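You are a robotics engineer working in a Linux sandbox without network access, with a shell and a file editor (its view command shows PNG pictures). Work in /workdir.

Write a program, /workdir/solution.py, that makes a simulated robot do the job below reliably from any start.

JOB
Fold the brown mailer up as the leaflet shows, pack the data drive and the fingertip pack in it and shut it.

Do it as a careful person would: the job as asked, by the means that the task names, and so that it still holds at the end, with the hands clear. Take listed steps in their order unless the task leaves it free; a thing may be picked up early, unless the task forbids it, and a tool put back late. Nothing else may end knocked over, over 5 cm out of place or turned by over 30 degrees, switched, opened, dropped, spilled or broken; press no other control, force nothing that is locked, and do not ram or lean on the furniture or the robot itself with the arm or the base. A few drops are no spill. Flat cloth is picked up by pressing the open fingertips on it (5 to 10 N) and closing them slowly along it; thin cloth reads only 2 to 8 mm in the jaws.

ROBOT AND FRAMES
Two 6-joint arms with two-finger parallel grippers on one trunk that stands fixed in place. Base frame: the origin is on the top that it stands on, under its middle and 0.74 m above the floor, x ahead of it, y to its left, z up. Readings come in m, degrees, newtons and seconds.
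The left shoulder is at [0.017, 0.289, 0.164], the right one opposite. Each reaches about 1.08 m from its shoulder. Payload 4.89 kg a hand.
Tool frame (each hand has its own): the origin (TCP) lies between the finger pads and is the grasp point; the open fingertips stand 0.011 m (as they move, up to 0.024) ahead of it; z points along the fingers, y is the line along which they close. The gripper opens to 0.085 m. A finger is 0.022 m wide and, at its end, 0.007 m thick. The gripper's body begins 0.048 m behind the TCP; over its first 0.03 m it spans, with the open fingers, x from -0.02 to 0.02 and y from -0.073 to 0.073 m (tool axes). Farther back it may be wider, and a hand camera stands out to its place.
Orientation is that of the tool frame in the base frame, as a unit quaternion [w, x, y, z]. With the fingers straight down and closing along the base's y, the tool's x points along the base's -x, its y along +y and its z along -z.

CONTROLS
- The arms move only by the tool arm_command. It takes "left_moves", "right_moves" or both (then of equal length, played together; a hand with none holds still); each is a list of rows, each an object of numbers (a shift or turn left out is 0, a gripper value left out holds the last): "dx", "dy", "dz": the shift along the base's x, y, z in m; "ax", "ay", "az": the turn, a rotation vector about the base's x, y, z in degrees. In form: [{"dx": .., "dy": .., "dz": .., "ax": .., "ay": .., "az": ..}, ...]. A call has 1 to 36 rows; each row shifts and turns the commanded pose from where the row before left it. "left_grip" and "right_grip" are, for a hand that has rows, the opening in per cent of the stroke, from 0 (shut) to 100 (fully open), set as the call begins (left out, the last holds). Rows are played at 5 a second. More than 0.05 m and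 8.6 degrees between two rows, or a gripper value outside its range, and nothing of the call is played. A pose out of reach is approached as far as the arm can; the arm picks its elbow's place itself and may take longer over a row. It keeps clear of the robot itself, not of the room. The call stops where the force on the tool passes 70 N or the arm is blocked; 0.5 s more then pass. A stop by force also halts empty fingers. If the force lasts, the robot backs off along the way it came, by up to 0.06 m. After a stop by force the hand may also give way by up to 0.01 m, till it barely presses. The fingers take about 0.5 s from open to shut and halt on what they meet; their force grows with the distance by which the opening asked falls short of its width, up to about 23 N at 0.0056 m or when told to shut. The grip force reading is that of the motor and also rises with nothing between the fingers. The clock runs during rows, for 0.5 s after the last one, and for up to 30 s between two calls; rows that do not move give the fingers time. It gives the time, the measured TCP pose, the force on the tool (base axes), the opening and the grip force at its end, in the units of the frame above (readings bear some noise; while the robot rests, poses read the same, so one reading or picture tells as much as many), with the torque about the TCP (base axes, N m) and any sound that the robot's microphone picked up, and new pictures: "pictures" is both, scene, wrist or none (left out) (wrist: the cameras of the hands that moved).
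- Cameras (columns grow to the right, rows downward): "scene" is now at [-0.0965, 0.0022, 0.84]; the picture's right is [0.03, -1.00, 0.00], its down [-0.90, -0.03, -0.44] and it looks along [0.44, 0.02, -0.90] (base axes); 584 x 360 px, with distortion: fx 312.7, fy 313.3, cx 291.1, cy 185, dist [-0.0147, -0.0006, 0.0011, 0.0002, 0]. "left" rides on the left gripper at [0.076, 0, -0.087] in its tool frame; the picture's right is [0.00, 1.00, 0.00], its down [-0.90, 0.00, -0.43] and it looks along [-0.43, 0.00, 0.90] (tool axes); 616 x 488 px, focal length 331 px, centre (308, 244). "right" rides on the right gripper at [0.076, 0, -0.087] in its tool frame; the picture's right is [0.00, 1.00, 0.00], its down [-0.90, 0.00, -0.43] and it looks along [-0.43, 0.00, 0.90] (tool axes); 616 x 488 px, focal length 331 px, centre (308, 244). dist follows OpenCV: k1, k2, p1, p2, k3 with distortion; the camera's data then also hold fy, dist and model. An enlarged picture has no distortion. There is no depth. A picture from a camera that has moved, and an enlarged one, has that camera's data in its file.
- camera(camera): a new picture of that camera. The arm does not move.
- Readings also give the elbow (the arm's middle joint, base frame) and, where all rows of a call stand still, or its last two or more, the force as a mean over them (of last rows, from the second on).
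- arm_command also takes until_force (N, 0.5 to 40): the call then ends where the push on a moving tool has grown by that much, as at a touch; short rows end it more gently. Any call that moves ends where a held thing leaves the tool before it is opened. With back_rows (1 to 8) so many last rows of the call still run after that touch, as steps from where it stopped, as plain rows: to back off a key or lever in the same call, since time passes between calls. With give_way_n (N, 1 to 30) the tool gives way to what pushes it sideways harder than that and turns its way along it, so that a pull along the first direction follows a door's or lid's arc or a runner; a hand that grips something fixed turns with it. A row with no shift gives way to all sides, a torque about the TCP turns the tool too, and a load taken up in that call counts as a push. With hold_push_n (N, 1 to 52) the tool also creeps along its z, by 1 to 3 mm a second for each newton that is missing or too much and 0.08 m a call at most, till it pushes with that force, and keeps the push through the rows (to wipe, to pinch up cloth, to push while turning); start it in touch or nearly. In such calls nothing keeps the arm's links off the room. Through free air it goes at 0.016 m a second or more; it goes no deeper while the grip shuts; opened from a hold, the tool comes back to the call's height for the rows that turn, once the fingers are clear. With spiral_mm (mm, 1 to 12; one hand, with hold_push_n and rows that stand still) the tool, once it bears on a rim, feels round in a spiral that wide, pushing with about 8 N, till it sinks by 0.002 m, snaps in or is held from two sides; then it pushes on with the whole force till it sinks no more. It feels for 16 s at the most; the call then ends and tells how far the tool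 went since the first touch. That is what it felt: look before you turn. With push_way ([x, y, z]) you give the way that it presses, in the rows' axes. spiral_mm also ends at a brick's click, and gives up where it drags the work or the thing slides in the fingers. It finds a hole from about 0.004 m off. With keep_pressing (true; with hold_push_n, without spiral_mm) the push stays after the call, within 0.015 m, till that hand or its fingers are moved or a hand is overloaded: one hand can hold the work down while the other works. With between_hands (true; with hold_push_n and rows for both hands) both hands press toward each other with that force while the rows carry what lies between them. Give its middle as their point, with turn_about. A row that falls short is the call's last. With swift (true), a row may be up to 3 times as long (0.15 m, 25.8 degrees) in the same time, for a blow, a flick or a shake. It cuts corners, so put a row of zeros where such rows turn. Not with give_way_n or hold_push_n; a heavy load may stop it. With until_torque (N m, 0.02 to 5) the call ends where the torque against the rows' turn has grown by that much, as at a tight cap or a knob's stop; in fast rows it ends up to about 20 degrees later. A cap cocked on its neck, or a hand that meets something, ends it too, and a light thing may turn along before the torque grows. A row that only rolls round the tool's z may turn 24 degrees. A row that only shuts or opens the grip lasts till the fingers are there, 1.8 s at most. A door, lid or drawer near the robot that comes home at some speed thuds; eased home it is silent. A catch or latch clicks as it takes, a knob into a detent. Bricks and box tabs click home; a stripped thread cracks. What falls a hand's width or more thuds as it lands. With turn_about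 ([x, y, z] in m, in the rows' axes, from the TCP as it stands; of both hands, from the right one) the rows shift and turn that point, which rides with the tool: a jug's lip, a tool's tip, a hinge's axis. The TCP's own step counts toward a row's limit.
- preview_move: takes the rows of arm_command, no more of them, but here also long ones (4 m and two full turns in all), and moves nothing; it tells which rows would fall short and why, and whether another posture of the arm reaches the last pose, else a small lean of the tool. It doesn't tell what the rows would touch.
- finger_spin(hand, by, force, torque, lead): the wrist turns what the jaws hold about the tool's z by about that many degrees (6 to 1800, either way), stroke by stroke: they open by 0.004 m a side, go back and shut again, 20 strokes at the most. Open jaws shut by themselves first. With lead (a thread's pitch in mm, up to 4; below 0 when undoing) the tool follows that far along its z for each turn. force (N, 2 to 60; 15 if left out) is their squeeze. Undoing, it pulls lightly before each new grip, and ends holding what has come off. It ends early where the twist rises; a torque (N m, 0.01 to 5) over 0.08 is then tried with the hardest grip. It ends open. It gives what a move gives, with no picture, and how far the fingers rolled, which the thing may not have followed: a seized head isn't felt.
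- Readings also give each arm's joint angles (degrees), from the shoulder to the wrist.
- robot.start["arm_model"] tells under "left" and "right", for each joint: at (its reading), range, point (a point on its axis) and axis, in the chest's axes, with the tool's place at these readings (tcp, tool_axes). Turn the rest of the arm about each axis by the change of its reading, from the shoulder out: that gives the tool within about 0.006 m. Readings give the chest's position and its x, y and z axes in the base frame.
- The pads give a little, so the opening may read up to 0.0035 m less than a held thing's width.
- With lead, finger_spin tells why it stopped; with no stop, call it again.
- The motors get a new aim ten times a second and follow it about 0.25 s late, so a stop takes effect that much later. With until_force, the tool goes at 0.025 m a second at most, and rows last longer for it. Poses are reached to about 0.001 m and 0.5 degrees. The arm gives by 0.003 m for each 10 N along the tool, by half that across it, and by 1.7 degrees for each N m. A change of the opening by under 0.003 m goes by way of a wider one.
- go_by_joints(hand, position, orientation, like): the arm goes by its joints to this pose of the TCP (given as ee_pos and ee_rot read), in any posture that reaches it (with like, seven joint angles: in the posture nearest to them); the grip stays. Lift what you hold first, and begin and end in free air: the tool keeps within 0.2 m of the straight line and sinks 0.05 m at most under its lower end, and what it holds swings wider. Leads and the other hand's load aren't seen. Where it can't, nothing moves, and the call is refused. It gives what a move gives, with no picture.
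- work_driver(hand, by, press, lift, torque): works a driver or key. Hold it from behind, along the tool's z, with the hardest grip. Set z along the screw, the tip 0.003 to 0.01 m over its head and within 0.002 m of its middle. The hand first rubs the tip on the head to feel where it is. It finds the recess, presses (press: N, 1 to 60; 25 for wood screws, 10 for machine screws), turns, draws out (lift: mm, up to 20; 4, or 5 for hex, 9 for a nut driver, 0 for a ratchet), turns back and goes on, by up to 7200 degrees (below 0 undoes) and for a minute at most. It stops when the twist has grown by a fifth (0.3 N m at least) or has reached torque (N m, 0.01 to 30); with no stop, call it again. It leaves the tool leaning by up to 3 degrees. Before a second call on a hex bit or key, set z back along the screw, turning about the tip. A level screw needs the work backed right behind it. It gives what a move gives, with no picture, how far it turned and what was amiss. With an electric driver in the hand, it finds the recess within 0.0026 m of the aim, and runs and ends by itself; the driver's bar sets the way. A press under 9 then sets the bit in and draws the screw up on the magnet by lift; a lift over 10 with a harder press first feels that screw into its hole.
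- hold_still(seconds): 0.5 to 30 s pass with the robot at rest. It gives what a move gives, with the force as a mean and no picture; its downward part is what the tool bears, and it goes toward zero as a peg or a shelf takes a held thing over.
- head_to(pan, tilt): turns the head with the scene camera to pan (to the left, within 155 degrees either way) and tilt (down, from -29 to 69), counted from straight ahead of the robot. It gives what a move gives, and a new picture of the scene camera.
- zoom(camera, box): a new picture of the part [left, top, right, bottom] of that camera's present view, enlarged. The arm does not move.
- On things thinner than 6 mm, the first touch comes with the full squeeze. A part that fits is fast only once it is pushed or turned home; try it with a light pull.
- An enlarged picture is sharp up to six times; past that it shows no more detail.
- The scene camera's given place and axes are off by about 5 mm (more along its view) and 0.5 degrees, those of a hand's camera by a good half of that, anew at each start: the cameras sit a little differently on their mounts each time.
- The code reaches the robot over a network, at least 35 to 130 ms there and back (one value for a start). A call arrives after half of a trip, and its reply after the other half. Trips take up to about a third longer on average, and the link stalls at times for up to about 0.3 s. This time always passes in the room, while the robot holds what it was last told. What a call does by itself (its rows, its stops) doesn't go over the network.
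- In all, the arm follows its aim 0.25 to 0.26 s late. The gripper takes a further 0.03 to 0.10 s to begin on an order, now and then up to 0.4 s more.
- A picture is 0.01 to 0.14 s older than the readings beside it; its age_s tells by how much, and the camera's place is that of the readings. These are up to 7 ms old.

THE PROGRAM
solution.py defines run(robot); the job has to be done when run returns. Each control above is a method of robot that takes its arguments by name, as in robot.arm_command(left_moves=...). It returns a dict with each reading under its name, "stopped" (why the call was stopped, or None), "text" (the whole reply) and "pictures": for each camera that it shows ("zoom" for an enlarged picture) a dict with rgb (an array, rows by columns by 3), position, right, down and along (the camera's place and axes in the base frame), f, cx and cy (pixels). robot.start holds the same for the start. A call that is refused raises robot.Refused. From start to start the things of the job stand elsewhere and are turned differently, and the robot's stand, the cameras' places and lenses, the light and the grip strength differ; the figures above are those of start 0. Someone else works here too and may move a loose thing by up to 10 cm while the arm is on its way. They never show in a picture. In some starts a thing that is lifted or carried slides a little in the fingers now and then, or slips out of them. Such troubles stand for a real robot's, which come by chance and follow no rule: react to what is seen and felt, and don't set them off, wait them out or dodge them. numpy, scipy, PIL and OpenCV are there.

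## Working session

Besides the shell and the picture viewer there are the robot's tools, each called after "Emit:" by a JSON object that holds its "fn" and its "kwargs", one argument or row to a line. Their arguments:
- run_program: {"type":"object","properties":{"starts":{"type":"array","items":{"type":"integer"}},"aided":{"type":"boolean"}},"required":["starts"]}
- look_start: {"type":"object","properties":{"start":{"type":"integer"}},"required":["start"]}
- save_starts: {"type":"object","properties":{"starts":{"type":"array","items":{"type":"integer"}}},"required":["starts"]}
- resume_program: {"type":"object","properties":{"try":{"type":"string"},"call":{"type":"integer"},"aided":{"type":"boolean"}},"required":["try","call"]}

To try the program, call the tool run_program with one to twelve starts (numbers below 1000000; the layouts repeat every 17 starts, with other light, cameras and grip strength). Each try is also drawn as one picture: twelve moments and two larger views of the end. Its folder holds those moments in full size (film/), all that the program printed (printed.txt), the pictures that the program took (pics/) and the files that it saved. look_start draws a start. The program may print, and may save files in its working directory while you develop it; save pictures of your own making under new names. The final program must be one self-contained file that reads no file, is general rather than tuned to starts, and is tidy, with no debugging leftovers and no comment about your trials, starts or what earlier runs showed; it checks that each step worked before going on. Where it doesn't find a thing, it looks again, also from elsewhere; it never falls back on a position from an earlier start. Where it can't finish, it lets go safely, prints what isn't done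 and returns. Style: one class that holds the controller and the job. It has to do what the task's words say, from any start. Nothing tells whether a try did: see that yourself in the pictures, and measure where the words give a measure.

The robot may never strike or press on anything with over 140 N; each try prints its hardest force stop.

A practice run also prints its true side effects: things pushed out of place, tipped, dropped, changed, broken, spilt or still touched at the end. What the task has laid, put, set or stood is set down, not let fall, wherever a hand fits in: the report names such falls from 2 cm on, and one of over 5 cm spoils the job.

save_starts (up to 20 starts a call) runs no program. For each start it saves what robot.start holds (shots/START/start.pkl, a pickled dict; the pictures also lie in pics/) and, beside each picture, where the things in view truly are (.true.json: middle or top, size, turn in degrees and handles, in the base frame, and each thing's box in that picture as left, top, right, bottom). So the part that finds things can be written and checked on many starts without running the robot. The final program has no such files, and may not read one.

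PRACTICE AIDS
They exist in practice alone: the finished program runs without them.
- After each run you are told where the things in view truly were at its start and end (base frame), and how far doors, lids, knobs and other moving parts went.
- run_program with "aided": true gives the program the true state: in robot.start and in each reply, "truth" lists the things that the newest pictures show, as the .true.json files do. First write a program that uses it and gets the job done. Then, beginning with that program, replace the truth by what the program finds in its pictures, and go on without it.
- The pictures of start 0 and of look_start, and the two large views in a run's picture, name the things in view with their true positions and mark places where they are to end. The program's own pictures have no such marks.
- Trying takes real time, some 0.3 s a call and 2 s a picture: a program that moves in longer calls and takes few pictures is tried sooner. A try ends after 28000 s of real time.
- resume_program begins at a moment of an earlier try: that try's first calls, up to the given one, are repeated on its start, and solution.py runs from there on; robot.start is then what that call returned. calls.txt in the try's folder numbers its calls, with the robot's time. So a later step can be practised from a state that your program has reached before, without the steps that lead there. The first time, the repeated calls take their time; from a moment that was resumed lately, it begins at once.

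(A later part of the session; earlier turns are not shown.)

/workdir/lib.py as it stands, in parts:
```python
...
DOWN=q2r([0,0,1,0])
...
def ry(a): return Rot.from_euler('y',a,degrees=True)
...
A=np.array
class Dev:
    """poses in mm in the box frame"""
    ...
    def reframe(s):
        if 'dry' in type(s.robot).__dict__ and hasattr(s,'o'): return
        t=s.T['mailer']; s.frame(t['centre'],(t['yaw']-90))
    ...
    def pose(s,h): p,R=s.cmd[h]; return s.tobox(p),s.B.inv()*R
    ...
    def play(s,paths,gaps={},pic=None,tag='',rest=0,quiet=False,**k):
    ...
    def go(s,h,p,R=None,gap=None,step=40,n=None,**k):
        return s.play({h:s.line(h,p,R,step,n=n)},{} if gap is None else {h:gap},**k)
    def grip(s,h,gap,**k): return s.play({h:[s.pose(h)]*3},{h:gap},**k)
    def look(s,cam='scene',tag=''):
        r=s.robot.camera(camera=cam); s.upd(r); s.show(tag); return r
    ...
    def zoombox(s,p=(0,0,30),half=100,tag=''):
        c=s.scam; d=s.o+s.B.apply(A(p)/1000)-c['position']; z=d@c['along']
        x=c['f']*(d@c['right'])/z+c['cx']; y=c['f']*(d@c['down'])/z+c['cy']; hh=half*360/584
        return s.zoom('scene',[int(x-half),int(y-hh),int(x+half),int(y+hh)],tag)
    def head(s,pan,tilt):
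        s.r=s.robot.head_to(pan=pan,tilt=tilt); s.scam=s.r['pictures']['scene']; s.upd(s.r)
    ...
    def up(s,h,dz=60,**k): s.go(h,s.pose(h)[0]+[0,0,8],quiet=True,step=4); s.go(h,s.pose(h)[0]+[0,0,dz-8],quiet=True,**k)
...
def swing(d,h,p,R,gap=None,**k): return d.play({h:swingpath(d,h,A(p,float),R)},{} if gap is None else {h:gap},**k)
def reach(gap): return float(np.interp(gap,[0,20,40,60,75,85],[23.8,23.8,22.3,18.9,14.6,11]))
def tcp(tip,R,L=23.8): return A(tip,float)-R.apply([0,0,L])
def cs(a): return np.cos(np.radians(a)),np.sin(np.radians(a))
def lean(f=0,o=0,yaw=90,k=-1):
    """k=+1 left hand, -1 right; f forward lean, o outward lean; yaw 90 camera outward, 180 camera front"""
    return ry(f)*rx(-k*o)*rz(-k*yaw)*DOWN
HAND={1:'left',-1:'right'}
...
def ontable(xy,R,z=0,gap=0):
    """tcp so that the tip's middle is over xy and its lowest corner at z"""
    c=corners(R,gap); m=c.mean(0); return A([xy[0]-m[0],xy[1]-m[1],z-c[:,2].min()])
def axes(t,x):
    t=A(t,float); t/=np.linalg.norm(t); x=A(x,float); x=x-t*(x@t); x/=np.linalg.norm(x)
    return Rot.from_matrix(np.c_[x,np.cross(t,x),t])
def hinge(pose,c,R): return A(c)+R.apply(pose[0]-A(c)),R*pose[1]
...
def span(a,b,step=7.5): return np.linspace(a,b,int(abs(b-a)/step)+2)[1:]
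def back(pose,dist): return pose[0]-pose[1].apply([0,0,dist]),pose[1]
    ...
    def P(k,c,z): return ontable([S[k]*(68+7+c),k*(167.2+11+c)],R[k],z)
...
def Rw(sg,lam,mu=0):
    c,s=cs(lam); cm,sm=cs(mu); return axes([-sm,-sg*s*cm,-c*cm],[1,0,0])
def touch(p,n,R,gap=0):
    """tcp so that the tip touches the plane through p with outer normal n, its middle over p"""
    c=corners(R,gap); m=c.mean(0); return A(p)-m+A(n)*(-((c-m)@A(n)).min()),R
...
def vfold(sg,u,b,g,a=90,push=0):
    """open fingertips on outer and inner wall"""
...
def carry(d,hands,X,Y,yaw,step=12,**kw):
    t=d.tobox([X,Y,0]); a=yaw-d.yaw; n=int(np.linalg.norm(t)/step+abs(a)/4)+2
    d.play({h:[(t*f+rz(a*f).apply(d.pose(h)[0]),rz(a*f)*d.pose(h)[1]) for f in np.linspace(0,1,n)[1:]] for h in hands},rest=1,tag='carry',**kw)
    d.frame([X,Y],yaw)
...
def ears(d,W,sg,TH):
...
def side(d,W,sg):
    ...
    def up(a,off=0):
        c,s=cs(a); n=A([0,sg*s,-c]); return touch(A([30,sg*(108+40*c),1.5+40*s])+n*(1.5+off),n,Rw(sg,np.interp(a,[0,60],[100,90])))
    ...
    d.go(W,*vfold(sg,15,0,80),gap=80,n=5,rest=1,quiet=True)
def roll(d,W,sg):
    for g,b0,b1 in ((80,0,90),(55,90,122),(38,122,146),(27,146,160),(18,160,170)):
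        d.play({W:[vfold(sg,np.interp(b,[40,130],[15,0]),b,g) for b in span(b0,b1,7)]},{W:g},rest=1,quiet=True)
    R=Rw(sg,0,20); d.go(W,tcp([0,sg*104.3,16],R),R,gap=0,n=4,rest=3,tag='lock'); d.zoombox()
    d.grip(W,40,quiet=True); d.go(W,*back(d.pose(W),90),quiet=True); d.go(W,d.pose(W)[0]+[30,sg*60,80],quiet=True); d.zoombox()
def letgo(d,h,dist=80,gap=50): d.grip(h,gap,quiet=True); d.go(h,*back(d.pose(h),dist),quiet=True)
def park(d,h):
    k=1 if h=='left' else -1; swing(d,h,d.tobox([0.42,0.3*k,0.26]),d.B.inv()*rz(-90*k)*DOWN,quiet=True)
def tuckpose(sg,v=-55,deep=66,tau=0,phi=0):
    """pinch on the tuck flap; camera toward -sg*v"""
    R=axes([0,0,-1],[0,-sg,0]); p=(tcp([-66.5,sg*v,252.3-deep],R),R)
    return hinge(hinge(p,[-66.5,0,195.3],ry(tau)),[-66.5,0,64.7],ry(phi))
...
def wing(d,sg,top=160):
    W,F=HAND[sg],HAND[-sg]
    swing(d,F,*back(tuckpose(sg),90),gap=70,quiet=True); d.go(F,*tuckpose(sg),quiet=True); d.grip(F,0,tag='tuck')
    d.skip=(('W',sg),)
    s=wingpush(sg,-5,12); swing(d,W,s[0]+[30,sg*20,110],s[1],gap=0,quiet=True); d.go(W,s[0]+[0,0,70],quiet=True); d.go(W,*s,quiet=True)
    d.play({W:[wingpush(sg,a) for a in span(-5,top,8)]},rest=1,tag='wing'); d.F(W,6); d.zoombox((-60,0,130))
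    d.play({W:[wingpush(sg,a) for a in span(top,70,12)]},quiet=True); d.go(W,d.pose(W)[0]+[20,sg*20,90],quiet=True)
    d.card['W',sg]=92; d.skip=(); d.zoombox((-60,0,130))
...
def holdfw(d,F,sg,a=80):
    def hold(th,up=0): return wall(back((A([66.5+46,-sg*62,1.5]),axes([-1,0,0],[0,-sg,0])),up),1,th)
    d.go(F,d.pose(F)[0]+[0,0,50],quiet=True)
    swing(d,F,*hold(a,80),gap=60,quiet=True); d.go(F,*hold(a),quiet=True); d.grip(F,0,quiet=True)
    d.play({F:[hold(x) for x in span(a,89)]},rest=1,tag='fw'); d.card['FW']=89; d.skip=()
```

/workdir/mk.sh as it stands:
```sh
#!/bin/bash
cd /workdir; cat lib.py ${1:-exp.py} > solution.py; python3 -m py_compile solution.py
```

View /workdir/tmp/a.png

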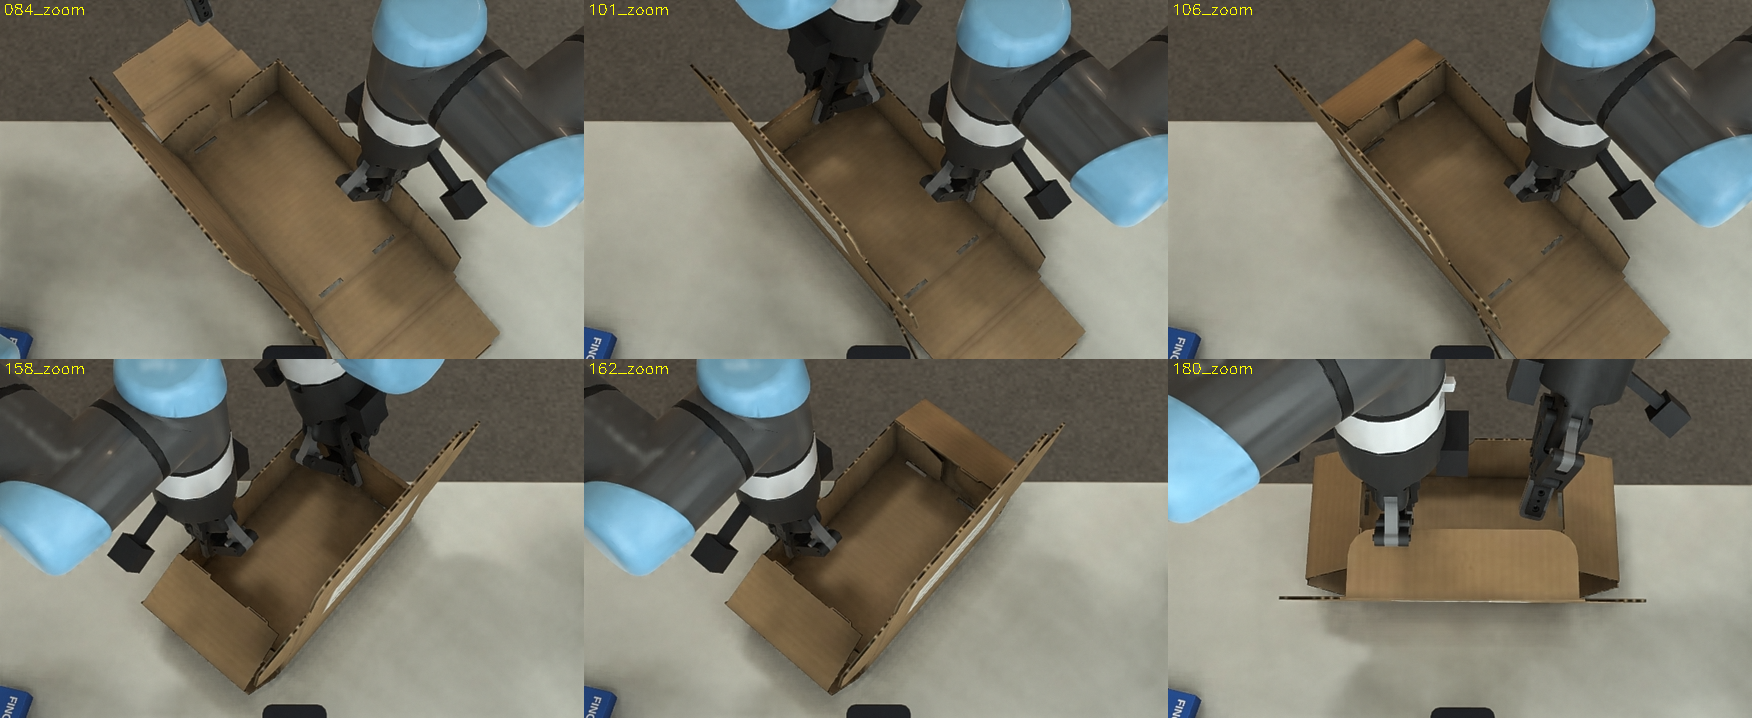

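```bash
cd /workdir; cp exp.py exp_full.py; cat > exp.py <<'E'
sg=1
def run(robot):
    d=Dev(robot,(0.2535,0.002),-50); d.scam=robot.head_to(pan=0,tilt=63)['pictures']['scene']
    W=HAND[sg]; F=HAND[-sg]
    def V(b,g,push=0): return vfold(sg,np.interp(b,[40,130],[15,0]),b,g,push=push)
    d.play({W:[V(b,80) for b in span(0,90,7)]},{W:80},rest=1,tag='90'); d.zoombox()
    d.go(W,*V(90,40),gap=40,n=4,rest=1,tag='g40'); d.zoombox()
    d.go(W,*V(90,22),gap=22,n=4,rest=1,tag='g22'); d.zoombox()
    d.go(W,*V(90,22,3),n=2,rest=1,tag='push'); d.zoombox()
    d.go(W,*V(100,62),gap=62,n=4,rest=1,tag='g62'); d.zoombox()
    for g,b0,b1 in ((55,100,122),(38,122,146),(27,146,160),(18,160,170)):
        d.play({W:[V(b,g) for b in span(b0,b1,7)]},{W:g},rest=1,tag=f'v{b1}'); d.zoombox()
    R=Rw(sg,0,20); d.go(W,tcp([0,sg*104.3,20],R),R,gap=0,n=4,rest=3,tag='lock'); d.zoombox()
    d.grip(W,8,rest=2,tag='g8'); d.zoombox()
    d.go(W,tcp([0,sg*104.3,17],R),R,n=3,rest=2,tag='down'); d.zoombox()
    d.grip(W,12,rest=2,tag='g12'); d.zoombox()
    d.grip(W,40,quiet=True); d.go(W,*back(d.pose(W),90),quiet=True); d.zoombox()
    d.head(150,0)
E
./mk.sh
```

```text
(no output)
```

Emit:
{"fn": "resume_program", "kwargs": {
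  "try": "027_start11",
  "call": 69,
  "aided": true
}}

```text
start 11: the program ran to its end; ended at 218 s after 31 calls; force stops 0; side effects: lab mailer front is still touched; picture: runs/028_start11/film.png
truly, at the start (base frame, m): brown mailer middle [0.17, -0.001, 0.002], turned 79.0 degrees; data drive middle [0.241, -0.348, 0.008], turned 160.0 degrees; brown mailer inside top [0.166, 0.0, 0.003], turned 79.0 degrees; fingertip pack middle [0.04, 0.245, 0.01], turned 109.0 degrees
truly, at the end (base frame, m): brown mailer middle [0.254, 0.002, 0.002], turned 40.0 degrees; brown mailer inside top [0.252, 0.005, 0.003], turned 40.0 degrees; fingertip pack middle [0.072, 0.282, 0.01], turned 168.0 degrees; brown mailer front wall middle [0.297, -0.049, 0.034], turned to 88.6 degrees (shut 90.0, open 0.0); brown mailer right inner wall middle [0.346, 0.08, 0.071], turned to 71.0 degrees (shut 90.0, open 0.0); brown mailer left front ear middle [0.194, -0.136, 0.033], turned to -0.1 degrees (shut 90.0, open 0.0); brown mailer right front ear middle [0.359, 0.042, 0.033], turned to 88.6 degrees (shut 90.0, open 0.0); brown mailer right outer wall middle [0.352, 0.085, 0.027], turned to 51.8 degrees (shut 90.0, open 0.0); brown mailer left outer wall middle [0.147, -0.088, 0.002], turned to 0.6 degrees (shut 90.0, open 0.0); brown mailer right back ear middle [0.31, 0.103, 0.035], turned to 84.3 degrees (shut 90.0, open 0.0); brown mailer right lid wing middle [0.293, 0.144, 0.13], turned to 0.0 degrees (shut 90.0, open 0.0); brown mailer left wall top middle [0.12, -0.11, 0.003], turned to 0.2 degrees (shut 90.0, open 0.0); brown mailer back wall middle [0.209, 0.056, 0.033], turned to 82.8 degrees (shut 90.0, open 0.0); brown mailer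 lid middle [0.2, 0.066, 0.128], turned to -0.2 degrees (shut 90.0, open 0.0); brown mailer left back ear middle [0.102, -0.025, 0.031], turned to -13.4 degrees (shut 90.0, open 0.0); brown mailer left inner wall middle [0.094, -0.132, 0.003], turned to 0.1 degrees (shut 90.0, open 0.0)
truly, parts that move: brown mailer right front ear turns from 90 (shut) to 0 (open) degrees: -0 at the start, -4 to 150.8 on the way, 88.6 at the end; brown mailer left front ear turns from 90 (shut) to 0 (open) degrees: -0 at the start, -0.1 to 0.2 on the way, -0.1 at the end; brown mailer right inner wall turns from 90 (shut) to 0 (open) degrees: 0 at the start, 0 to 122.2 on the way, 71 at the end; brown mailer right wall top turns from 90 (shut) to 0 (open) degrees: 0 at the start, -0.1 to 59.8 on the way, 32.4 at the end; brown mailer right outer wall turns from 90 (shut) to 0 (open) degrees: 0 at the start, -2.5 to 90.4 on the way, 51.8 at the end; brown mailer left inner wall turns from 90 (shut) to 0 (open) degrees: 0 at the start, 0 to 0.1 on the way, 0.1 at the end; brown mailer front wall turns from 90 (shut) to 0 (open) degrees: 0 at the start, -0.4 to 134.5 on the way, 88.6 at the end; brown mailer left wall top turns from 90 (shut) to 0 (open) degrees: 0 at the start, 0 to 0.2 on the way, 0.2 at the end
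188s 90: L[ 9.2 90.1 52.5] err[ 0.  -0.   0.9] F[0.9 2.9 1.7] g80.6 
   T  BW=75 FW=89 [box [-0.3 -0.4  2. ] yaw 1 tilt 0] RBE=97 RFE=91 RIW=40 ROW=90 RWT=48
190s g40: L[ 10.8 111.2  72.6] F[-0.4  4.1 -0.2] g40.0 
   T  BW=75 FW=90 LBE=-14 [box [0.3 0.4 4. ] yaw 0 tilt 1] RBE=94 RFE=90 RIW=59 ROW=90 RWT=39
192s g22: L[ 10.8 117.1  78.6] err[-0.5 -1.1 -1.1] F[ 0.8  2.6 -4.8] g29.7 
   T  BW=75 FW=91 LBE=-14 LOW=1 [box [-0.6  2.4  9. ] yaw 1 tilt 3] RBE=89 RFE=90 RIW=101 ROW=89 RWT=22
193s push: L[ 10.1 116.2  76.8] F[ 0.6  4.7 -5.2] g28.9 
   T  BW=76 FW=91 LBE=-14 LOW=1 [box [-1.1  0.3  8. ] yaw 1 tilt 3] RBE=89 RFE=90 RIW=104 ROW=89 RWT=20
195s g62: L[ 9.4 97.4 58.2] err[0.2 0.2 1. ] F[-0.4  2.4  2.1] g62.8 
   T  BW=76 FW=89 [box [-0.3 -0.4  2. ] yaw 0 tilt 0] RBE=92 RFE=90 RIW=71 ROW=90 RWT=30
197s v122: L[ 7.4 95.2 48.5] err[-0.1  0.7  1.1] F[0.5 2.6 0.4] g56.0 
   T  BW=76 FW=89 [box [-0.3 -0.4  2. ] yaw 1 tilt 0] RBE=89 RFE=90 RIW=93 ROW=89 RWT=31
199s v146: L[ 9.  97.3 50.9] err[ 1.3 -0.2  9. ] aerr1.4 F[-4.3 -3.3 26.9] g43.1 
   T  BW=77 FW=89 [box [-0.3 -0.4  2. ] yaw 0 tilt 0] RBE=89 RFE=90 RIW=107 ROW=89 RWT=28
201s v160: L[ 8.6 98.4 49.6] err[ 0.6 -1.6 10.9] F[-2.4 -6.5 29.7] g34.9 
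   T  BW=78 FW=89 [box [-1.2  1.7  2. ] yaw 0 tilt 0] RBE=89 RFE=90 RIW=113 ROW=90 RWT=34
202s v170: L[  9.5 100.4  47.5] err[ 1.3 -2.   7.6] F[-1.1 -4.2 23.8] g27.2 
   T  BW=80 FW=89 [box [-1.2  1.7  2. ] yaw 0 tilt 0] RBE=90 RFE=90 RIW=116 ROW=90 RWT=42
204s lock: L[  9.4 103.3  44.7] err[ 1.3 -1.   2.3] F[1.3 2.2 3.8] g13.8 
   T  BW=82 FW=89 LBE=-13 [box [-0.3 -0.4  2. ] yaw 0 tilt 0] RBE=90 RFE=90 RIW=122 ROW=90 RWT=55
208s g8: L[  9.2 104.8  44. ] err[1.1 0.5 1.6] F[ 0.9  0.4 -0.2] g9.7 
   T  BW=83 FW=89 LBE=-13 [box [-0.3 -0.4  2. ] yaw 0 tilt 0] RBE=90 RFE=90 RIW=121 ROW=90 RWT=58
209s down: L[  9.  104.5  42.2] err[0.8 0.2 2.8] F[-0.8  2.6  6.2] g9.6 
   T  BW=83 FW=89 LBE=-13 [box [-0.3 -0.4  2. ] yaw 0 tilt 0] RBE=90 RFE=90 RIW=120 ROW=90 RWT=60
212s g12: L[  9.4 104.7  42.5] err[1.3 0.4 3.1] F[ 0.7 -1.9  0.6] g12.1 
   T  BW=83 FW=89 LBE=-13 [box [0.3 0.4 2. ] yaw 0 tilt 0] RBE=90 RFE=90 RIW=119 ROW=90 RWT=58
   T  BW=83 FW=89 [box [0.3 0.4 2. ] yaw 0 tilt 0] RBE=84 RFE=89 RIW=71 ROW=52 RWT=32
```

```bash
cd /workdir
python3 - <<'E'
s=open('lib.py').read()
s=s.replace("def letgo(","""def nudge(d,W,sg):
    R=lean(0,10,90,sg); P=lambda u,z=0:touch([u,sg*122,145+z],[-1,0,0],R)
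    d.skip=(('W',sg),'lid','tuck'); swing(d,W,P(-110,60)[0]+[0,sg*70,0],R,gap=0,quiet=True); d.go(W,*P(-135,40),quiet=True); d.go(W,*P(-130),quiet=True)
    d.go(W,*P(-56),step=12,rest=3,tag='nudge'); d.zoombox(); d.go(W,*P(-95),step=4,quiet=True); d.go(W,P(-95)[0]+[0,sg*80,0],quiet=True); d.zoombox()
def letgo(""")
open('lib.py','w').write(s)
E
cat > exp.py <<'E'
sg=1
def run(robot):
    d=Dev(robot,(0.2535,0.002),-50); d.scam=robot.head_to(pan=0,tilt=63)['pictures']['scene']
    W=HAND[sg]; F=HAND[-sg]; d.card={'BW':80,'FW':89,('E',1,1):90,('E',-1,1):90}; d.gap[F]=0
    nudge(d,W,sg); swing(d,W,[30,sg*290,60],Rw(sg,70),quiet=True); side(d,W,sg); d.zoombox()
    def V(b,g,push=0): return vfold(sg,np.interp(b,[40,130],[15,0]),b,g,push=push)
    for g,b0,b1 in ((80,0,90),(55,90,122),(38,122,146),(27,146,160),(18,160,170)):
        d.play({W:[V(b,g) for b in span(b0,b1,7)]},{W:g},rest=1,tag=f'v{b1}'); d.zoombox()
    R=Rw(sg,0,20); d.go(W,tcp([0,sg*104.3,20],R),R,gap=0,n=4,rest=3,tag='lock'); d.zoombox()
    d.grip(W,8,rest=2,tag='g8'); d.zoombox()
    d.go(W,tcp([0,sg*104.3,17],R),R,n=3,rest=2,tag='down'); d.zoombox()
    d.grip(W,12,rest=2,tag='g12'); d.zoombox()
    d.grip(W,40,quiet=True); d.go(W,*back(d.pose(W),90),quiet=True); d.zoombox()
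    d.head(150,0)
E
./mk.sh; AT="(0.2535,0.002),-50,(0.421,0.094,0.108),(0.251,-0.091,0.047)" python3 dry.py 11
```

```text
start 11 calls 41 bad 2call 30 line ['run:284'] ["left link/('E', 1, 1):0"] [[339, 63, 42], [251, -91, 47]]
call 32 line ['run:285'] ["left link/('E', 1, 1):5"] [[339, 63, 42], [251, -91, 47]]
```

Emit:
{"fn": "resume_program", "kwargs": {
  "try": "027_start11",
  "call": 61,
  "aided": true
}}

```text
start 11: the program ran to its end; ended at 242 s after 44 calls; force stops 0; side effects: lab mailer front is still touched; picture: runs/029_start11/film.png
truly, at the start (base frame, m): brown mailer middle [0.17, -0.001, 0.002], turned 79.0 degrees; data drive middle [0.241, -0.348, 0.008], turned 160.0 degrees; brown mailer inside top [0.166, 0.0, 0.003], turned 79.0 degrees; fingertip pack middle [0.04, 0.245, 0.01], turned 109.0 degrees
truly, at the end (base frame, m): brown mailer middle [0.252, 0.001, 0.002], turned 40.0 degrees; brown mailer inside top [0.25, 0.005, 0.003], turned 40.0 degrees; fingertip pack middle [0.072, 0.282, 0.01], turned 168.0 degrees; brown mailer front wall middle [0.296, -0.05, 0.033], turned to 88.9 degrees (shut 90.0, open 0.0); brown mailer right wall top middle [0.333, 0.07, 0.065], turned to 80.0 degrees (shut 90.0, open 0.0); brown mailer left front ear middle [0.193, -0.137, 0.032], turned to -0.1 degrees (shut 90.0, open 0.0); brown mailer right inner wall middle [0.33, 0.067, 0.035], turned to 99.2 degrees (shut 90.0, open 0.0); brown mailer right outer wall middle [0.335, 0.072, 0.033], turned to 89.6 degrees (shut 90.0, open 0.0); brown mailer left outer wall middle [0.146, -0.089, 0.002], turned to 0.6 degrees (shut 90.0, open 0.0); brown mailer right lid wing middle [0.294, 0.138,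 0.131], turned to 1.3 degrees (shut 90.0, open 0.0); brown mailer left wall top middle [0.119, -0.112, 0.002], turned to 0.4 degrees (shut 90.0, open 0.0); brown mailer back wall middle [0.208, 0.054, 0.033], turned to 85.2 degrees (shut 90.0, open 0.0); brown mailer lid middle [0.202, 0.06, 0.129], turned to -0.1 degrees (shut 90.0, open 0.0); brown mailer left back ear middle [0.101, -0.027, 0.031], turned to -14.3 degrees (shut 90.0, open 0.0); brown mailer left inner wall middle [0.093, -0.134, 0.003], turned to 0.2 degrees (shut 90.0, open 0.0); brown mailer left lid wing middle [0.11, -0.018, 0.131], turned to 0.1 degrees (shut 90.0, open 0.0)
truly, parts that move: brown mailer right front ear turns from 90 (shut) to 0 (open) degrees: -0 at the start, -4 to 150.8 on the way, 89.6 at the end; brown mailer left front ear turns from 90 (shut) to 0 (open) degrees: -0 at the start, -0.1 to 0.2 on the way, -0.1 at the end; brown mailer right inner wall turns from 90 (shut) to 0 (open) degrees: 0 at the start, 0 to 108.5 on the way, 99.2 at the end; brown mailer right wall top turns from 90 (shut) to 0 (open) degrees: 0 at the start, -0.1 to 99.2 on the way, 80 at the end; brown mailer right outer wall turns from 90 (shut) to 0 (open) degrees: 0 at the start, -2.5 to 90.4 on the way, 89.6 at the end; brown mailer left inner wall turns from 90 (shut) to 0 (open) degrees: 0 at the start, 0 to 0.2 on the way, 0.2 at the end; brown mailer front wall turns from 90 (shut) to 0 (open) degrees: 0 at the start, -0.4 to 134.5 on the way, 88.9 at the end; brown mailer left wall top turns from 90 (shut) to 0 (open) degrees: 0 at the start, 0 to 0.4 on the way, 0.4 at the end
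185s nudge: L[-62.1 123.1 169.5] err[ 0.9 -3.   1.1] F[-1.   0.1 -0.4] g0.0 
   T  BW=92 FW=89 LBE=-14 lid=6 [box [0.3 0.4 2. ] yaw 0 tilt 0] RBE=84 RLW=1
   T  BW=86 FW=88 LBE=-14 lid=1 [box [-0.4  1.   2. ] yaw 0 tilt 0] RBE=84 RFE=88 RLW=1
   T  BW=83 FW=89 LBE=-14 [box [-1.  -1.1  3. ] yaw 1 tilt 1] RBE=90 RFE=90 RIW=2 RLW=1 ROW=90 RWT=1
219s v90: L[ 8.5 89.2 56.1] err[-0.6 -0.9  4.5] F[1.5 3.8 3.1] g81.2 
   T  BW=83 FW=89 [box [-1.  -1.1  2. ] yaw 1 tilt 0] RBE=90 RFE=90 RIW=15 RLW=1 ROW=90 RWT=67
221s v122: L[ 7.1 93.8 52.6] err[-0.5 -0.7  5.2] F[2.4 3.8 4.6] g56.2 
   T  BW=85 FW=89 [box [-1.  -1.1  2. ] yaw 1 tilt 0] RBE=90 RFE=90 RIW=24 RLW=1 ROW=90 RWT=89
   (left the tool)
224s v146: L[ 8.8 97.4 43.6] err[ 1.1 -0.1  1.7] F[0.3 0.8 3.2] g38.1 
   T  BW=86 FW=89 [box [-1.  -1.1  2. ] yaw 1 tilt 0] RBE=90 RFE=90 RIW=45 RLW=1 ROW=90 RWT=99
   (left the tool)
226s v160: L[  8.7 100.4  38.9] F[-0.1 -0.6  2.2] g27.3 
   T  BW=86 FW=89 [box [-0.3 -0.4  2. ] yaw 0 tilt 0] RBE=90 RFE=90 RIW=62 RLW=1 ROW=89 RWT=98
228s v170: L[  9.  101.4  41.3] err[ 0.9 -1.   1.4] F[ 0.5 -4.6  6.1] g21.6 
   T  BW=86 FW=89 [box [-0.3 -0.4  2. ] yaw 0 tilt 0] RBE=90 RFE=90 RIW=81 RLW=1 ROW=89 RWT=85
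230s lock: L[  9.1 104.4  42.3] err[ 1.   0.1 -0.1] F[-0.3 -0.8 -1.3] g9.1 
   T  BW=85 FW=89 LBE=-14 [box [-0.3 -0.4  2. ] yaw 0 tilt 0] RBE=90 RFE=90 RIW=108 RLW=1 ROW=90 RWT=72
232s g8: L[  8.9 104.4  42.1] F[ 0.6 -0.  -1.3] g9.1 
   T  BW=85 FW=89 LBE=-14 [box [-0.3 -0.4  2. ] yaw 0 tilt 0] RBE=90 RFE=90 RIW=101 RLW=1 ROW=90 RWT=79
234s down: L[  8.8 104.3  41.9] err[ 0.6 -0.   2.5] F[-2.2 -0.5  9.7] g9.1 
   T  BW=85 FW=89 LBE=-14 [box [ 0.4 -1.   2. ] yaw 0 tilt 0] RBE=90 RFE=90 RIW=101 RLW=1 ROW=90 RWT=79
236s g12: L[  8.9 104.3  41.9] err[ 0.8 -0.   2.5] F[ 0.1 -0.3  0.8] g12.0 
   T  BW=85 FW=89 LBE=-14 [box [ 0.4 -1.   2. ] yaw 0 tilt 0] RBE=90 RFE=90 RIW=100 RLW=1 ROW=90 RWT=80
   T  BW=85 FW=89 [box [-0.2 -1.8  2. ] yaw 0 tilt 0] RBE=90 RFE=90 RIW=99 RLW=1 ROW=90 RWT=80
```

```bash
cd /workdir; tail -3 runs/029_start11/calls.txt
python3 - <<'E'
s=open('lib.py').read()
a=s.index('def roll(d'); b=s.index('def nudge')
s=s[:a]+'''def roll(d,W,sg):
    for g,b0,b1 in ((80,0,90),(55,90,122),(38,122,146),(27,146,160),(18,160,170)):
        d.play({W:[vfold(sg,np.interp(b,[40,130],[15,0]),b,g) for b in span(b0,b1,7)]},{W:g},rest=1,quiet=True)
    R=Rw(sg,0,20); d.go(W,tcp([0,sg*104.3,20],R),R,gap=0,n=4,rest=3,quiet=True)
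    d.grip(W,8,rest=2,tag='g8'); d.grip(W,12,quiet=True)
    d.grip(W,40,quiet=True); d.go(W,*back(d.pose(W),90),quiet=True); d.zoombox()
def seat(d,W,sg):
    R=Rw(sg,0,15); d.go(W,ontable([-15,sg*101],R,80),R,gap=0,quiet=True)
    d.go(W,ontable([-15,sg*101],R,57),R,step=3,rest=3,tag='seat'); d.zoombox(); d.up(W,60); d.go(W,d.pose(W)[0]+[30,sg*60,80],quiet=True); d.zoombox()
'''+s[b:]
s=s.replace("swing(d,F,*back(tuckpose(sg),90),gap=70,quiet=True); d.go(F,*tuckpose(sg),quiet=True); d.grip(F,0,tag='tuck')",
 "G=hinge(tuckpose(sg),[-66.5,0,1.5],ry(-3)); swing(d,F,*back(G,90),gap=80,quiet=True); d.go(F,*G,quiet=True); d.grip(F,0,quiet=True); d.go(F,*tuckpose(sg),tag='tuck')")
open('lib.py','w').write(s)
E
cat > exp.py <<'E'
def run(robot):
    d=Dev(robot,(0.2535,0.002),-50); d.scam=robot.head_to(pan=0,tilt=63)['pictures']['scene']
    sg=1; W=HAND[sg]; F=HAND[-sg]; d.gap[F]=0
    seat(d,W,sg)
    park(d,W); carry(d,[F],0.255,0.03,0,quiet=True); letgo(d,F); park(d,F); d.zoombox(); d.reframe()
    sg=-1; W,F=F,W
    holdfw(d,F,sg,88); carry(d,[F],0.255,0,-50*sg,quiet=True); d.zoombox()
    ears(d,W,sg,{1:89,-1:86})
    side(d,W,sg); roll(d,W,sg); seat(d,W,sg); d.skip=()
    park(d,W); carry(d,[F],0.275,0,0,quiet=True); letgo(d,F); park(d,F); d.zoombox(); d.reframe()
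    wing(d,-1); letgo(d,'left',90); park(d,'left'); wing(d,1)
    d.head(150,0)
E
./mk.sh
```

```text
103 239.1 s arm_command
104 239.3 s zoom
105 242.2 s head_to
```

Emit:
{"fn": "resume_program", "kwargs": {
  "try": "029_start11",
  "call": 104,
  "aided": true
}}

```text
start 11: the program ran to its end; ended at 452 s after 100 calls; force stops 0; side effects: lab mailer lid is still touched; lab mailer flap is still touched; picture: runs/030_start11/film.png
truly, at the start (base frame, m): brown mailer middle [0.17, -0.001, 0.002], turned 79.0 degrees; data drive middle [0.241, -0.348, 0.008], turned 160.0 degrees; brown mailer inside top [0.166, 0.0, 0.003], turned 79.0 degrees; fingertip pack middle [0.04, 0.245, 0.01], turned 109.0 degrees
truly, at the end (base frame, m): brown mailer middle [0.279, 0.004, 0.002], turned 90.0 degrees; brown mailer inside top [0.275, 0.004, 0.003], turned 90.0 degrees; fingertip pack middle [0.072, 0.282, 0.01], turned 168.0 degrees; brown mailer tuck flap middle [0.205, 0.004, 0.222], turned to 0.8 degrees (shut 90.0, open 0.0); brown mailer left lid wing middle [0.23, -0.092, 0.131], turned to 92.1 degrees (shut 90.0, open 0.0); brown mailer lid middle [0.207, 0.004, 0.129], turned to 2.9 degrees (shut 90.0, open 0.0); brown mailer right lid wing middle [0.23, 0.099, 0.131], turned to 94.4 degrees (shut 90.0, open 0.0); brown mailer left wall top middle [0.279, -0.101, 0.065], turned to 91.0 degrees (shut 90.0, open 0.0); brown mailer back wall middle [0.21, 0.004, 0.033], turned to 86.0 degrees (shut 90.0, open 0.0); brown mailer left back ear middle [0.24, -0.101, 0.034], turned to 89.5 degrees (shut 90.0, open 0.0); brown mailer left inner wall middle [0.279, -0.097, 0.033], turned to 88.3 degrees (shut 90.0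, open 0.0); brown mailer right wall top middle [0.279, 0.109, 0.064], turned to 93.7 degrees (shut 90.0, open 0.0); brown mailer left outer wall middle [0.279, -0.105, 0.033], turned to 89.5 degrees (shut 90.0, open 0.0); brown mailer right outer wall middle [0.279, 0.113, 0.033], turned to 89.6 degrees (shut 90.0, open 0.0); brown mailer right back ear middle [0.24, 0.109, 0.034], turned to 89.6 degrees (shut 90.0, open 0.0); brown mailer right inner wall middle [0.279, 0.105, 0.033], turned to 85.7 degrees (shut 90.0, open 0.0)
truly, parts that move: brown mailer front wall turns from 90 (shut) to 0 (open) degrees: 88.5 at the start, 88.5 to 89.3 on the way, 89 at the end; brown mailer left front ear turns from 90 (shut) to 0 (open) degrees: -0.1 at the start, -0.1 to 152 on the way, 89.6 at the end; brown mailer right inner wall turns from 90 (shut) to 0 (open) degrees: 0.1 at the start, 0.1 to 106.8 on the way, 85.7 at the end; brown mailer right wall top turns from 90 (shut) to 0 (open) degrees: -0.1 at the start, -0.1 to 99.1 on the way, 93.7 at the end; brown mailer left outer wall turns from 90 (shut) to 0 (open) degrees: 0.1 at the start, 0.1 to 90.4 on the way, 89.5 at the end; brown mailer right front ear turns from 90 (shut) to 0 (open) degrees: 88.6 at the start, 88.5 to 90.1 on the way, 89.6 at the end; brown mailer right outer wall turns from 90 (shut) to 0 (open) degrees: 0 at the start, 0 to 90.4 on the way, 89.6 at the end; brown mailer right back ear turns from 90 (shut) to 0 (open) degrees: 84.2 at the start, 84.2 to 90 on the way, 89.6 at the end
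244s seat: L[ -8.5 100.2  90.5] err[ 0.4 -0.8  7.7] F[-7.3 -1.8 25.1] g0.0 
   T  BW=85 FW=89 LBE=-14 [box [ 0.4 -1.   2. ] yaw 0 tilt 0] RFE=90 RIW=85 RLW=1 ROW=90 RWT=94
   T  BW=85 FW=89 LBE=-14 [box [ 0.4 -1.   2. ] yaw 0 tilt 0] RFE=90 RLW=1 RWT=94
   T  FW=89 [box [0. 0. 2.] yaw 0 tilt 0] RFE=90 RIW=85 RLW=1 ROW=90 RWT=94
275s fw: L[64.7 63.2 46.3] err[-2.6  1.2 -1.2] F[-0.1 -0.6  0.7] g2.8 
   T  BW=85 FW=89 [box [-0.5  2.2  2. ] yaw 0 tilt 0] RFE=90 RIW=85 RLW=1 ROW=90 RWT=94
   T  BW=85 FW=89 LBE=86 LFE=89 [box [-0.5  2.2  2. ] yaw 0 tilt 0] RFE=90 RIW=85 ROW=90 RWT=94
   (left the tool)
   (left the tool)
358s g8: R[   8.7 -103.9   42.9] F[0.3 2.2 0.7] g9.6 
   T  BW=86 FW=89 LBE=90 LFE=90 LIW=99 LOW=90 LWT=80 [box [-1.3  1.5  2. ] yaw 0 tilt 0] RFE=90 RIW=86 ROW=90 RWT=94
366s seat: R[  -8.1 -101.1   90.9] err[ 0.7 -0.1  8.1] F[-7.   2.2 24.1] g0.0 heard: click, click
   T  FW=89 LBE=90 LFE=90 LIW=88 LOW=90 LWT=91 [box [-0.5  2.2  2. ] yaw 0 tilt 0] RFE=90 RIW=86 ROW=90 RWT=94
   T  BW=86 FW=89 LFE=90 LIW=88 LWT=91 [box [-1.3  1.5  2. ] yaw 0 tilt 0] RFE=90 RIW=86 RLW=1 ROW=90 RWT=94
   T  LBE=90 LFE=90 LIW=88 LOW=90 LWT=91 [box [-3.  4.  2.] yaw 0 tilt 0] RFE=90 RIW=86 RLW=1 ROW=90 RWT=94
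397s tuck: L[-68.5  57.  209.1] err[-2.  2. -1.] F[-0.8  0.1  0.3] g2.9 
407s wing: R[-30.7 -66.2 163.6] err[ 0.   0.8 -0.5] F[ 0.8 -0.2 -0.5] g0.0 
   T  BW=86 FW=89 LBE=90 LFE=90 LIW=88 LLW=156 LOW=90 LWT=91 lid=3 [box [4. 0. 2.] yaw 0 tilt 0] RLW=1 RWT=94
   T  BW=86 LIW=88 LLW=92 LOW=90 LWT=91 lid=3 [box [4. 0. 2.] yaw 0 tilt 0] RFE=90 RIW=86 RLW=1 ROW=90 RWT=94
430s tuck: R[-66.2 -54.2 208.2] err[ 0.3  0.8 -1.9] F[0.1 0.4 0.8] g2.8 
439s wing: L[-32.4  67.8 162.4] err[-1.7  0.8 -1.7] F[ 0.7  1.4 -1. ] g0.0 
   T  BW=86 FW=89 LLW=92 LWT=91 lid=3 [box [7. 0. 2.] yaw 0 tilt 0] RBE=90 RFE=90 RIW=86 RLW=160 ROW=90 RWT=94 TF=1
   T  BW=86 LBE=90 LFE=90 LIW=88 LLW=92 LOW=90 LWT=91 lid=3 [box [7. 0. 2.] yaw 0 tilt 0] RLW=94 ROW=90 RWT=94
```

```bash
cd /workdir; tail -3 runs/030_start11/calls.txt
cat >> lib.py <<'E'
def drx(x): c,s=cs(x); return A([s,0,c])
def tuckpush(sg,phi,tau,mu,g,off=0,rho=32,v=0):
    R=axes(-drx(mu),[0,-sg,0]); n=drx(phi+tau-90); p=A([-68.5,v,64.7])+130.6*drx(phi)+rho*drx(phi+tau)+n*(1.5+off)
    y=np.sign(R.apply([0,1,0])[0]); c=R.apply([[0,y*(g/2+k),reach(g)] for k in (0,7)]); m=c.mean(0)
    return p-m-n*((c-m)@n).min(),R
def prefold(d,sg):
    F=HAND[-sg]; d.skip=('tuck','lid',('W',1),('W',-1))
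    d.grip(F,30,quiet=True); d.go(F,*tuckpose(sg,deep=38),quiet=True); d.grip(F,0,quiet=True)
    d.play({F:[tuckpose(sg,deep=38,phi=min(a,18),tau=max(a-18,a*0.3) if a<26 else a-18) for a in span(0,122,6)]},rest=1,tag='prefold'); d.F(F,4); d.zoombox((0,0,130))
    d.play({F:[tuckpose(sg,deep=38,phi=6+(a-56)/4,tau=a) for a in span(104,56,6)]},quiet=True)
    letgo(d,F,60,50); d.zoombox((0,0,130))
def shut(d,sg):
    W,F=HAND[sg],HAND[-sg]; g=42
    def P(phi,off=0): return tuckpush(sg,phi,np.interp(phi,[6,20,35,55,66,73],[56,78,92,105,108,106]),np.interp(phi,[6,55],[0,32]),g,off)
    d.go(F,P(6,40)[0]+[50,0,30],P(6)[1],gap=g,quiet=True); d.go(F,*P(6,25),quiet=True); d.go(F,*P(6),quiet=True)
    d.play({F:[P(a) for a in span(6,33,2)]},rest=1,tag='33'); d.zoombox((0,0,130))
    B=tcp([-83,sg*15,40],DOWN,11)
    swing(d,W,B+[-15,sg*60,190],DOWN,gap=85,quiet=True); d.go(W,B+[-12,0,80],quiet=True); d.go(W,B+[-10,0,0],quiet=True); d.go(W,B,tag='back')
    for a,b in ((33,55),(55,66),(66,73)):
        d.play({F:[P(x) for x in span(a,b,1.5)]},rest=1,tag=f'{b}'); d.look('right' if sg>0 else 'left')
    p,R=d.pose(F); y=np.sign(R.apply([0,1,0])[0]); Af=p+R.apply([0,-y*g/2,reach(g)]); print('A',Af)
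    g2=70; Q=lambda phi,off=0:(A([-68.5,0,64.7])+100*drx(phi)+(1.5+off)*drx(phi-90)-R.apply([0,-y*g2/2,reach(g2)]),R)
    d.go(F,*Q(73),gap=g2,n=3,rest=1,tag='open'); d.look('right' if sg>0 else 'left')
    d.go(W,B+[-12,0,0],quiet=True); d.go(W,B+[-12,sg*40,190],quiet=True); park(d,W)
    d.play({F:[Q(a) for a in span(73,91,1.5)]},rest=1,tag='down'); d.F(F,8); d.zoombox()
    d.up(F,80); d.zoombox(); park(d,F); d.F(F,10); d.zoombox()
E
cat > exp.py <<'E'
def run(robot):
    d=Dev(robot,(0.279,0.004),0); d.scam=robot.head_to(pan=0,tilt=63)['pictures']['scene']
    sg=1; d.gap['right']=0; d.gap['left']=0
    park(d,'left'); prefold(d,sg); shut(d,sg)
E
./mk.sh; AT="(0.279,0.004),0,(0.26,0.16,0.25),(0.21,-0.05,0.21)" python3 dry.py 11
```

```text
202 449.3 s arm_command
203 449.4 s zoom
204 452.3 s head_to
start 11 calls 41 bad 1call 20 line ['run:309', 'shut:297'] ['arms w3/knuck', 'arms w2/knuck'] [[186, 19, 51], [293, 4, 187]]
```

```bash
cd /workdir; python3 - <<'E'
s=open('lib.py').read()
s=s.replace("""B=tcp([-83,sg*15,40],DOWN,11)
    swing(d,W,B+[-15,sg*60,190],DOWN,""","""RB=lean(-4,14,0,sg); B=tcp([-83,sg*25,40],RB,11)
    swing(d,W,B+[-15,sg*70,190],RB,""").replace("d.go(W,B+[-12,0,80],quiet=True)","d.go(W,B+[-12,sg*15,80],quiet=True)").replace("np.interp(phi,[6,55],[0,32])","np.interp(phi,[6,33,55],[0,26,32])")
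open('lib.py','w').write(s)
E
./mk.sh; AT="(0.279,0.004),0,(0.26,0.16,0.25),(0.21,-0.05,0.21)" python3 dry.py 11
```

```text
start 11 calls 41 bad 0
```

Emit:
{"fn": "resume_program", "kwargs": {
  "try": "030_start11",
  "call": 203,
  "aided": true
}}

```text
start 11: the program ran to its end; ended at 536 s after 42 calls; force stops 0; side effects: none; picture: runs/031_start11/film.png
truly, at the start (base frame, m): brown mailer middle [0.17, -0.001, 0.002], turned 79.0 degrees; data drive middle [0.241, -0.348, 0.008], turned 160.0 degrees; brown mailer inside top [0.166, 0.0, 0.003], turned 79.0 degrees; fingertip pack middle [0.04, 0.245, 0.01], turned 109.0 degrees
truly, at the end (base frame, m): brown mailer middle [0.273, -0.005, 0.002], turned 89.0 degrees; data drive middle [0.241, -0.348, 0.008], turned 160.0 degrees; brown mailer inside top [0.269, -0.005, 0.003], turned 89.0 degrees; fingertip pack middle [0.072, 0.282, 0.01], turned 168.0 degrees; brown mailer left lid wing middle [0.276, -0.101, 0.083], turned to 93.2 degrees (shut 90.0, open 0.0); brown mailer left wall top middle [0.272, -0.11, 0.064], turned to 94.4 degrees (shut 90.0, open 0.0); brown mailer right lid wing middle [0.277, 0.091, 0.083], turned to 92.1 degrees (shut 90.0, open 0.0); brown mailer right wall top middle [0.274, 0.1, 0.064], turned to 93.7 degrees (shut 90.0, open 0.0); brown mailer right front ear middle [0.31, 0.1, 0.031], turned to 89.6 degrees (shut 90.0, open 0.0); brown mailer left outer wall middle [0.272, -0.114, 0.033], turned to 89.6 degrees (shut 90.0, open 0.0); brown mailer left inner wall middle [0.272, -0.106, 0.033], turned to 84.9 degrees (shut 90.0, open 0.0); brown mailer tuck flap middle [0.341, -0.006, 0.125], turned to 59.8 degrees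 (shut 90.0, open 0.0); brown mailer right outer wall middle [0.274, 0.103, 0.033], turned to 89.6 degrees (shut 90.0, open 0.0); brown mailer right inner wall middle [0.274, 0.096, 0.033], turned to 85.6 degrees (shut 90.0, open 0.0); brown mailer left back ear middle [0.236, -0.11, 0.031], turned to 89.6 degrees (shut 90.0, open 0.0); brown mailer lid middle [0.262, -0.005, 0.101], turned to 54.5 degrees (shut 90.0, open 0.0)
truly, parts that move: brown mailer front wall turns from 90 (shut) to 0 (open) degrees: 88.8 at the start, 88.2 to 91.2 on the way, 91.2 at the end; brown mailer right wall top turns from 90 (shut) to 0 (open) degrees: 79.5 at the start, 79.5 to 94.6 on the way, 93.7 at the end; brown mailer left front ear turns from 90 (shut) to 0 (open) degrees: -0.1 at the start, -0.1 to 151.6 on the way, 89.6 at the end; brown mailer right front ear turns from 90 (shut) to 0 (open) degrees: 89.6 at the start, 89.6 to 89.6 on the way, 89.6 at the end; brown mailer right inner wall turns from 90 (shut) to 0 (open) degrees: 99.7 at the start, 84.8 to 99.7 on the way, 85.6 at the end; brown mailer right outer wall turns from 90 (shut) to 0 (open) degrees: 89.6 at the start, 89.5 to 89.6 on the way, 89.6 at the end; brown mailer left outer wall turns from 90 (shut) to 0 (open) degrees: 0.7 at the start, 0.5 to 90.4 on the way, 89.6 at the end; brown mailer right lid wing turns from 90 (shut) to 0 (open) degrees: 1.2 at the start, 1 to 156.7 on the way, 92.1 at the end
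460s prefold: R[ 10.6 -54.2 166.8] err[0.4 0.8 0.6] F[-0.2  0.2  1.9] g2.6 
   T  BW=90 FW=89 LBE=90 LFE=90 LIW=85 LLW=93 LOW=90 LWT=94 lid=14 [box [ 6. -7.  2.] yaw 0 tilt 0] RLW=92 RWT=94 TF=107
   T  BW=90 FW=89 LBE=90 LFE=90 LLW=93 LOW=90 LWT=94 lid=3 [box [ 5. -7.  2.] yaw 0 tilt 0] RIW=86 RLW=92 RWT=94 TF=59
478s 33: R[ 19.7   0.8 190.3] err[1.6 0.8 1.5] F[1.  0.1 3.5] g43.0 
   T  BW=91 FW=89 LIW=85 LLW=93 LWT=94 lid=25 [box [ 6. -7.  2.] yaw 0 tilt 0] RFE=90 RIW=86 RLW=92 ROW=90 RWT=94 TF=96
488s back: L[-84.2  29.4  52.6] err[-0.5  1.7  2. ] F[ 0.2 -0.2 -0.3] g85.1 
492s 55: R[ 45.2   0.3 144.4] err[1.5 0.3 2. ] F[2.1 0.1 3. ] g42.4 
   T  BW=91 FW=89 LBE=90 LLW=93 LWT=94 lid=52 [box [-5. -8.  2.] yaw 0 tilt 0] RFE=90 RIW=86 RLW=92 ROW=90 RWT=94 TF=96
494s 66: R[ 50.5   0.2 119.1] err[1.3 0.2 1.1] F[ 2.3 -0.9  1.8] g42.4 
   T  BW=91 FW=89 LBE=90 LLW=93 LWT=94 lid=64 [box [-6. -7.  2.] yaw -1 tilt 0] RFE=90 RIW=86 RLW=92 ROW=90 RWT=94 TF=97
496s 73: R[ 55.    0.7 105.1] err[2.8 0.7 2.5] F[ 5.6 -1.1  4.8] g43.6 
   T  BW=91 FW=89 LIW=85 LLW=93 LWT=94 lid=70 [box [-7. -7.  2.] yaw -1 tilt 0] RFE=90 RIW=86 RLW=92 ROW=90 RWT=94 TF=91
A [22.8  0.  95.1]
498s open: R[64.9  0.  91.4] err[0. 0. 1.] F[ 0.  -0.9  1.6] g70.1 
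   T  BW=91 FW=89 LIW=85 LLW=93 LWT=94 lid=71 [box [-4. -9.  2.] yaw -1 tilt 0] RFE=90 RIW=86 RLW=92 ROW=90 RWT=94 TF=74
510s down: R[70.5  1.  62.9] err[0.8 1.  3.4] F[ 0.1 -1.5  8.9] g71.7 
   T  FW=91 LIW=85 LLW=93 LOW=90 LWT=94 lid=86 [box [-4. -8.  2.] yaw -1 tilt 0] RFE=90 RIW=86 RLW=92 ROW=90 RWT=94 TF=55
   (left the tool)
   T  FW=91 LIW=85 LLW=93 LOW=90 LWT=94 lid=54 [box [-6. -9.  2.] yaw -1 tilt 0] RFE=90 RIW=86 RLW=92 ROW=90 RWT=94 TF=60
   T  LBE=90 LIW=85 LLW=93 LOW=90 LWT=94 lid=54 [box [-6. -9.  2.] yaw -1 tilt 0] RFE=90 RIW=86 RLW=92 ROW=90 RWT=94 TF=60
```

```bash
cd /workdir; python3 - <<'E'
s=open('lib.py').read()
s=s.replace("B=tcp([-83,sg*25,40],RB,11)","B=touch([-68,sg*25,45],[-1,0,0],RB,85)[0]")
s=s.replace("d.go(W,B+[-10,0,0],quiet=True); d.go(W,B,tag='back')","d.go(W,B+[-12,0,0],quiet=True); d.go(W,B,step=4,tag='back')")
s=s.replace("A([-68.5,v,64.7])","A([-67,v,64.7])").replace("A([-68.5,0,64.7])","A([-66,0,64.7])")
s=s.replace("[56,78,92,105,108,106]","[56,76,92,110,115,112]")
s=s.replace("    letgo(d,F,60,50); d.zoombox((0,0,130))","    letgo(d,F,60,50); d.zoombox((0,0,130)); d.reframe()")
open('lib.py','w').write(s)
E
./mk.sh
```

```text
(no output)
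```

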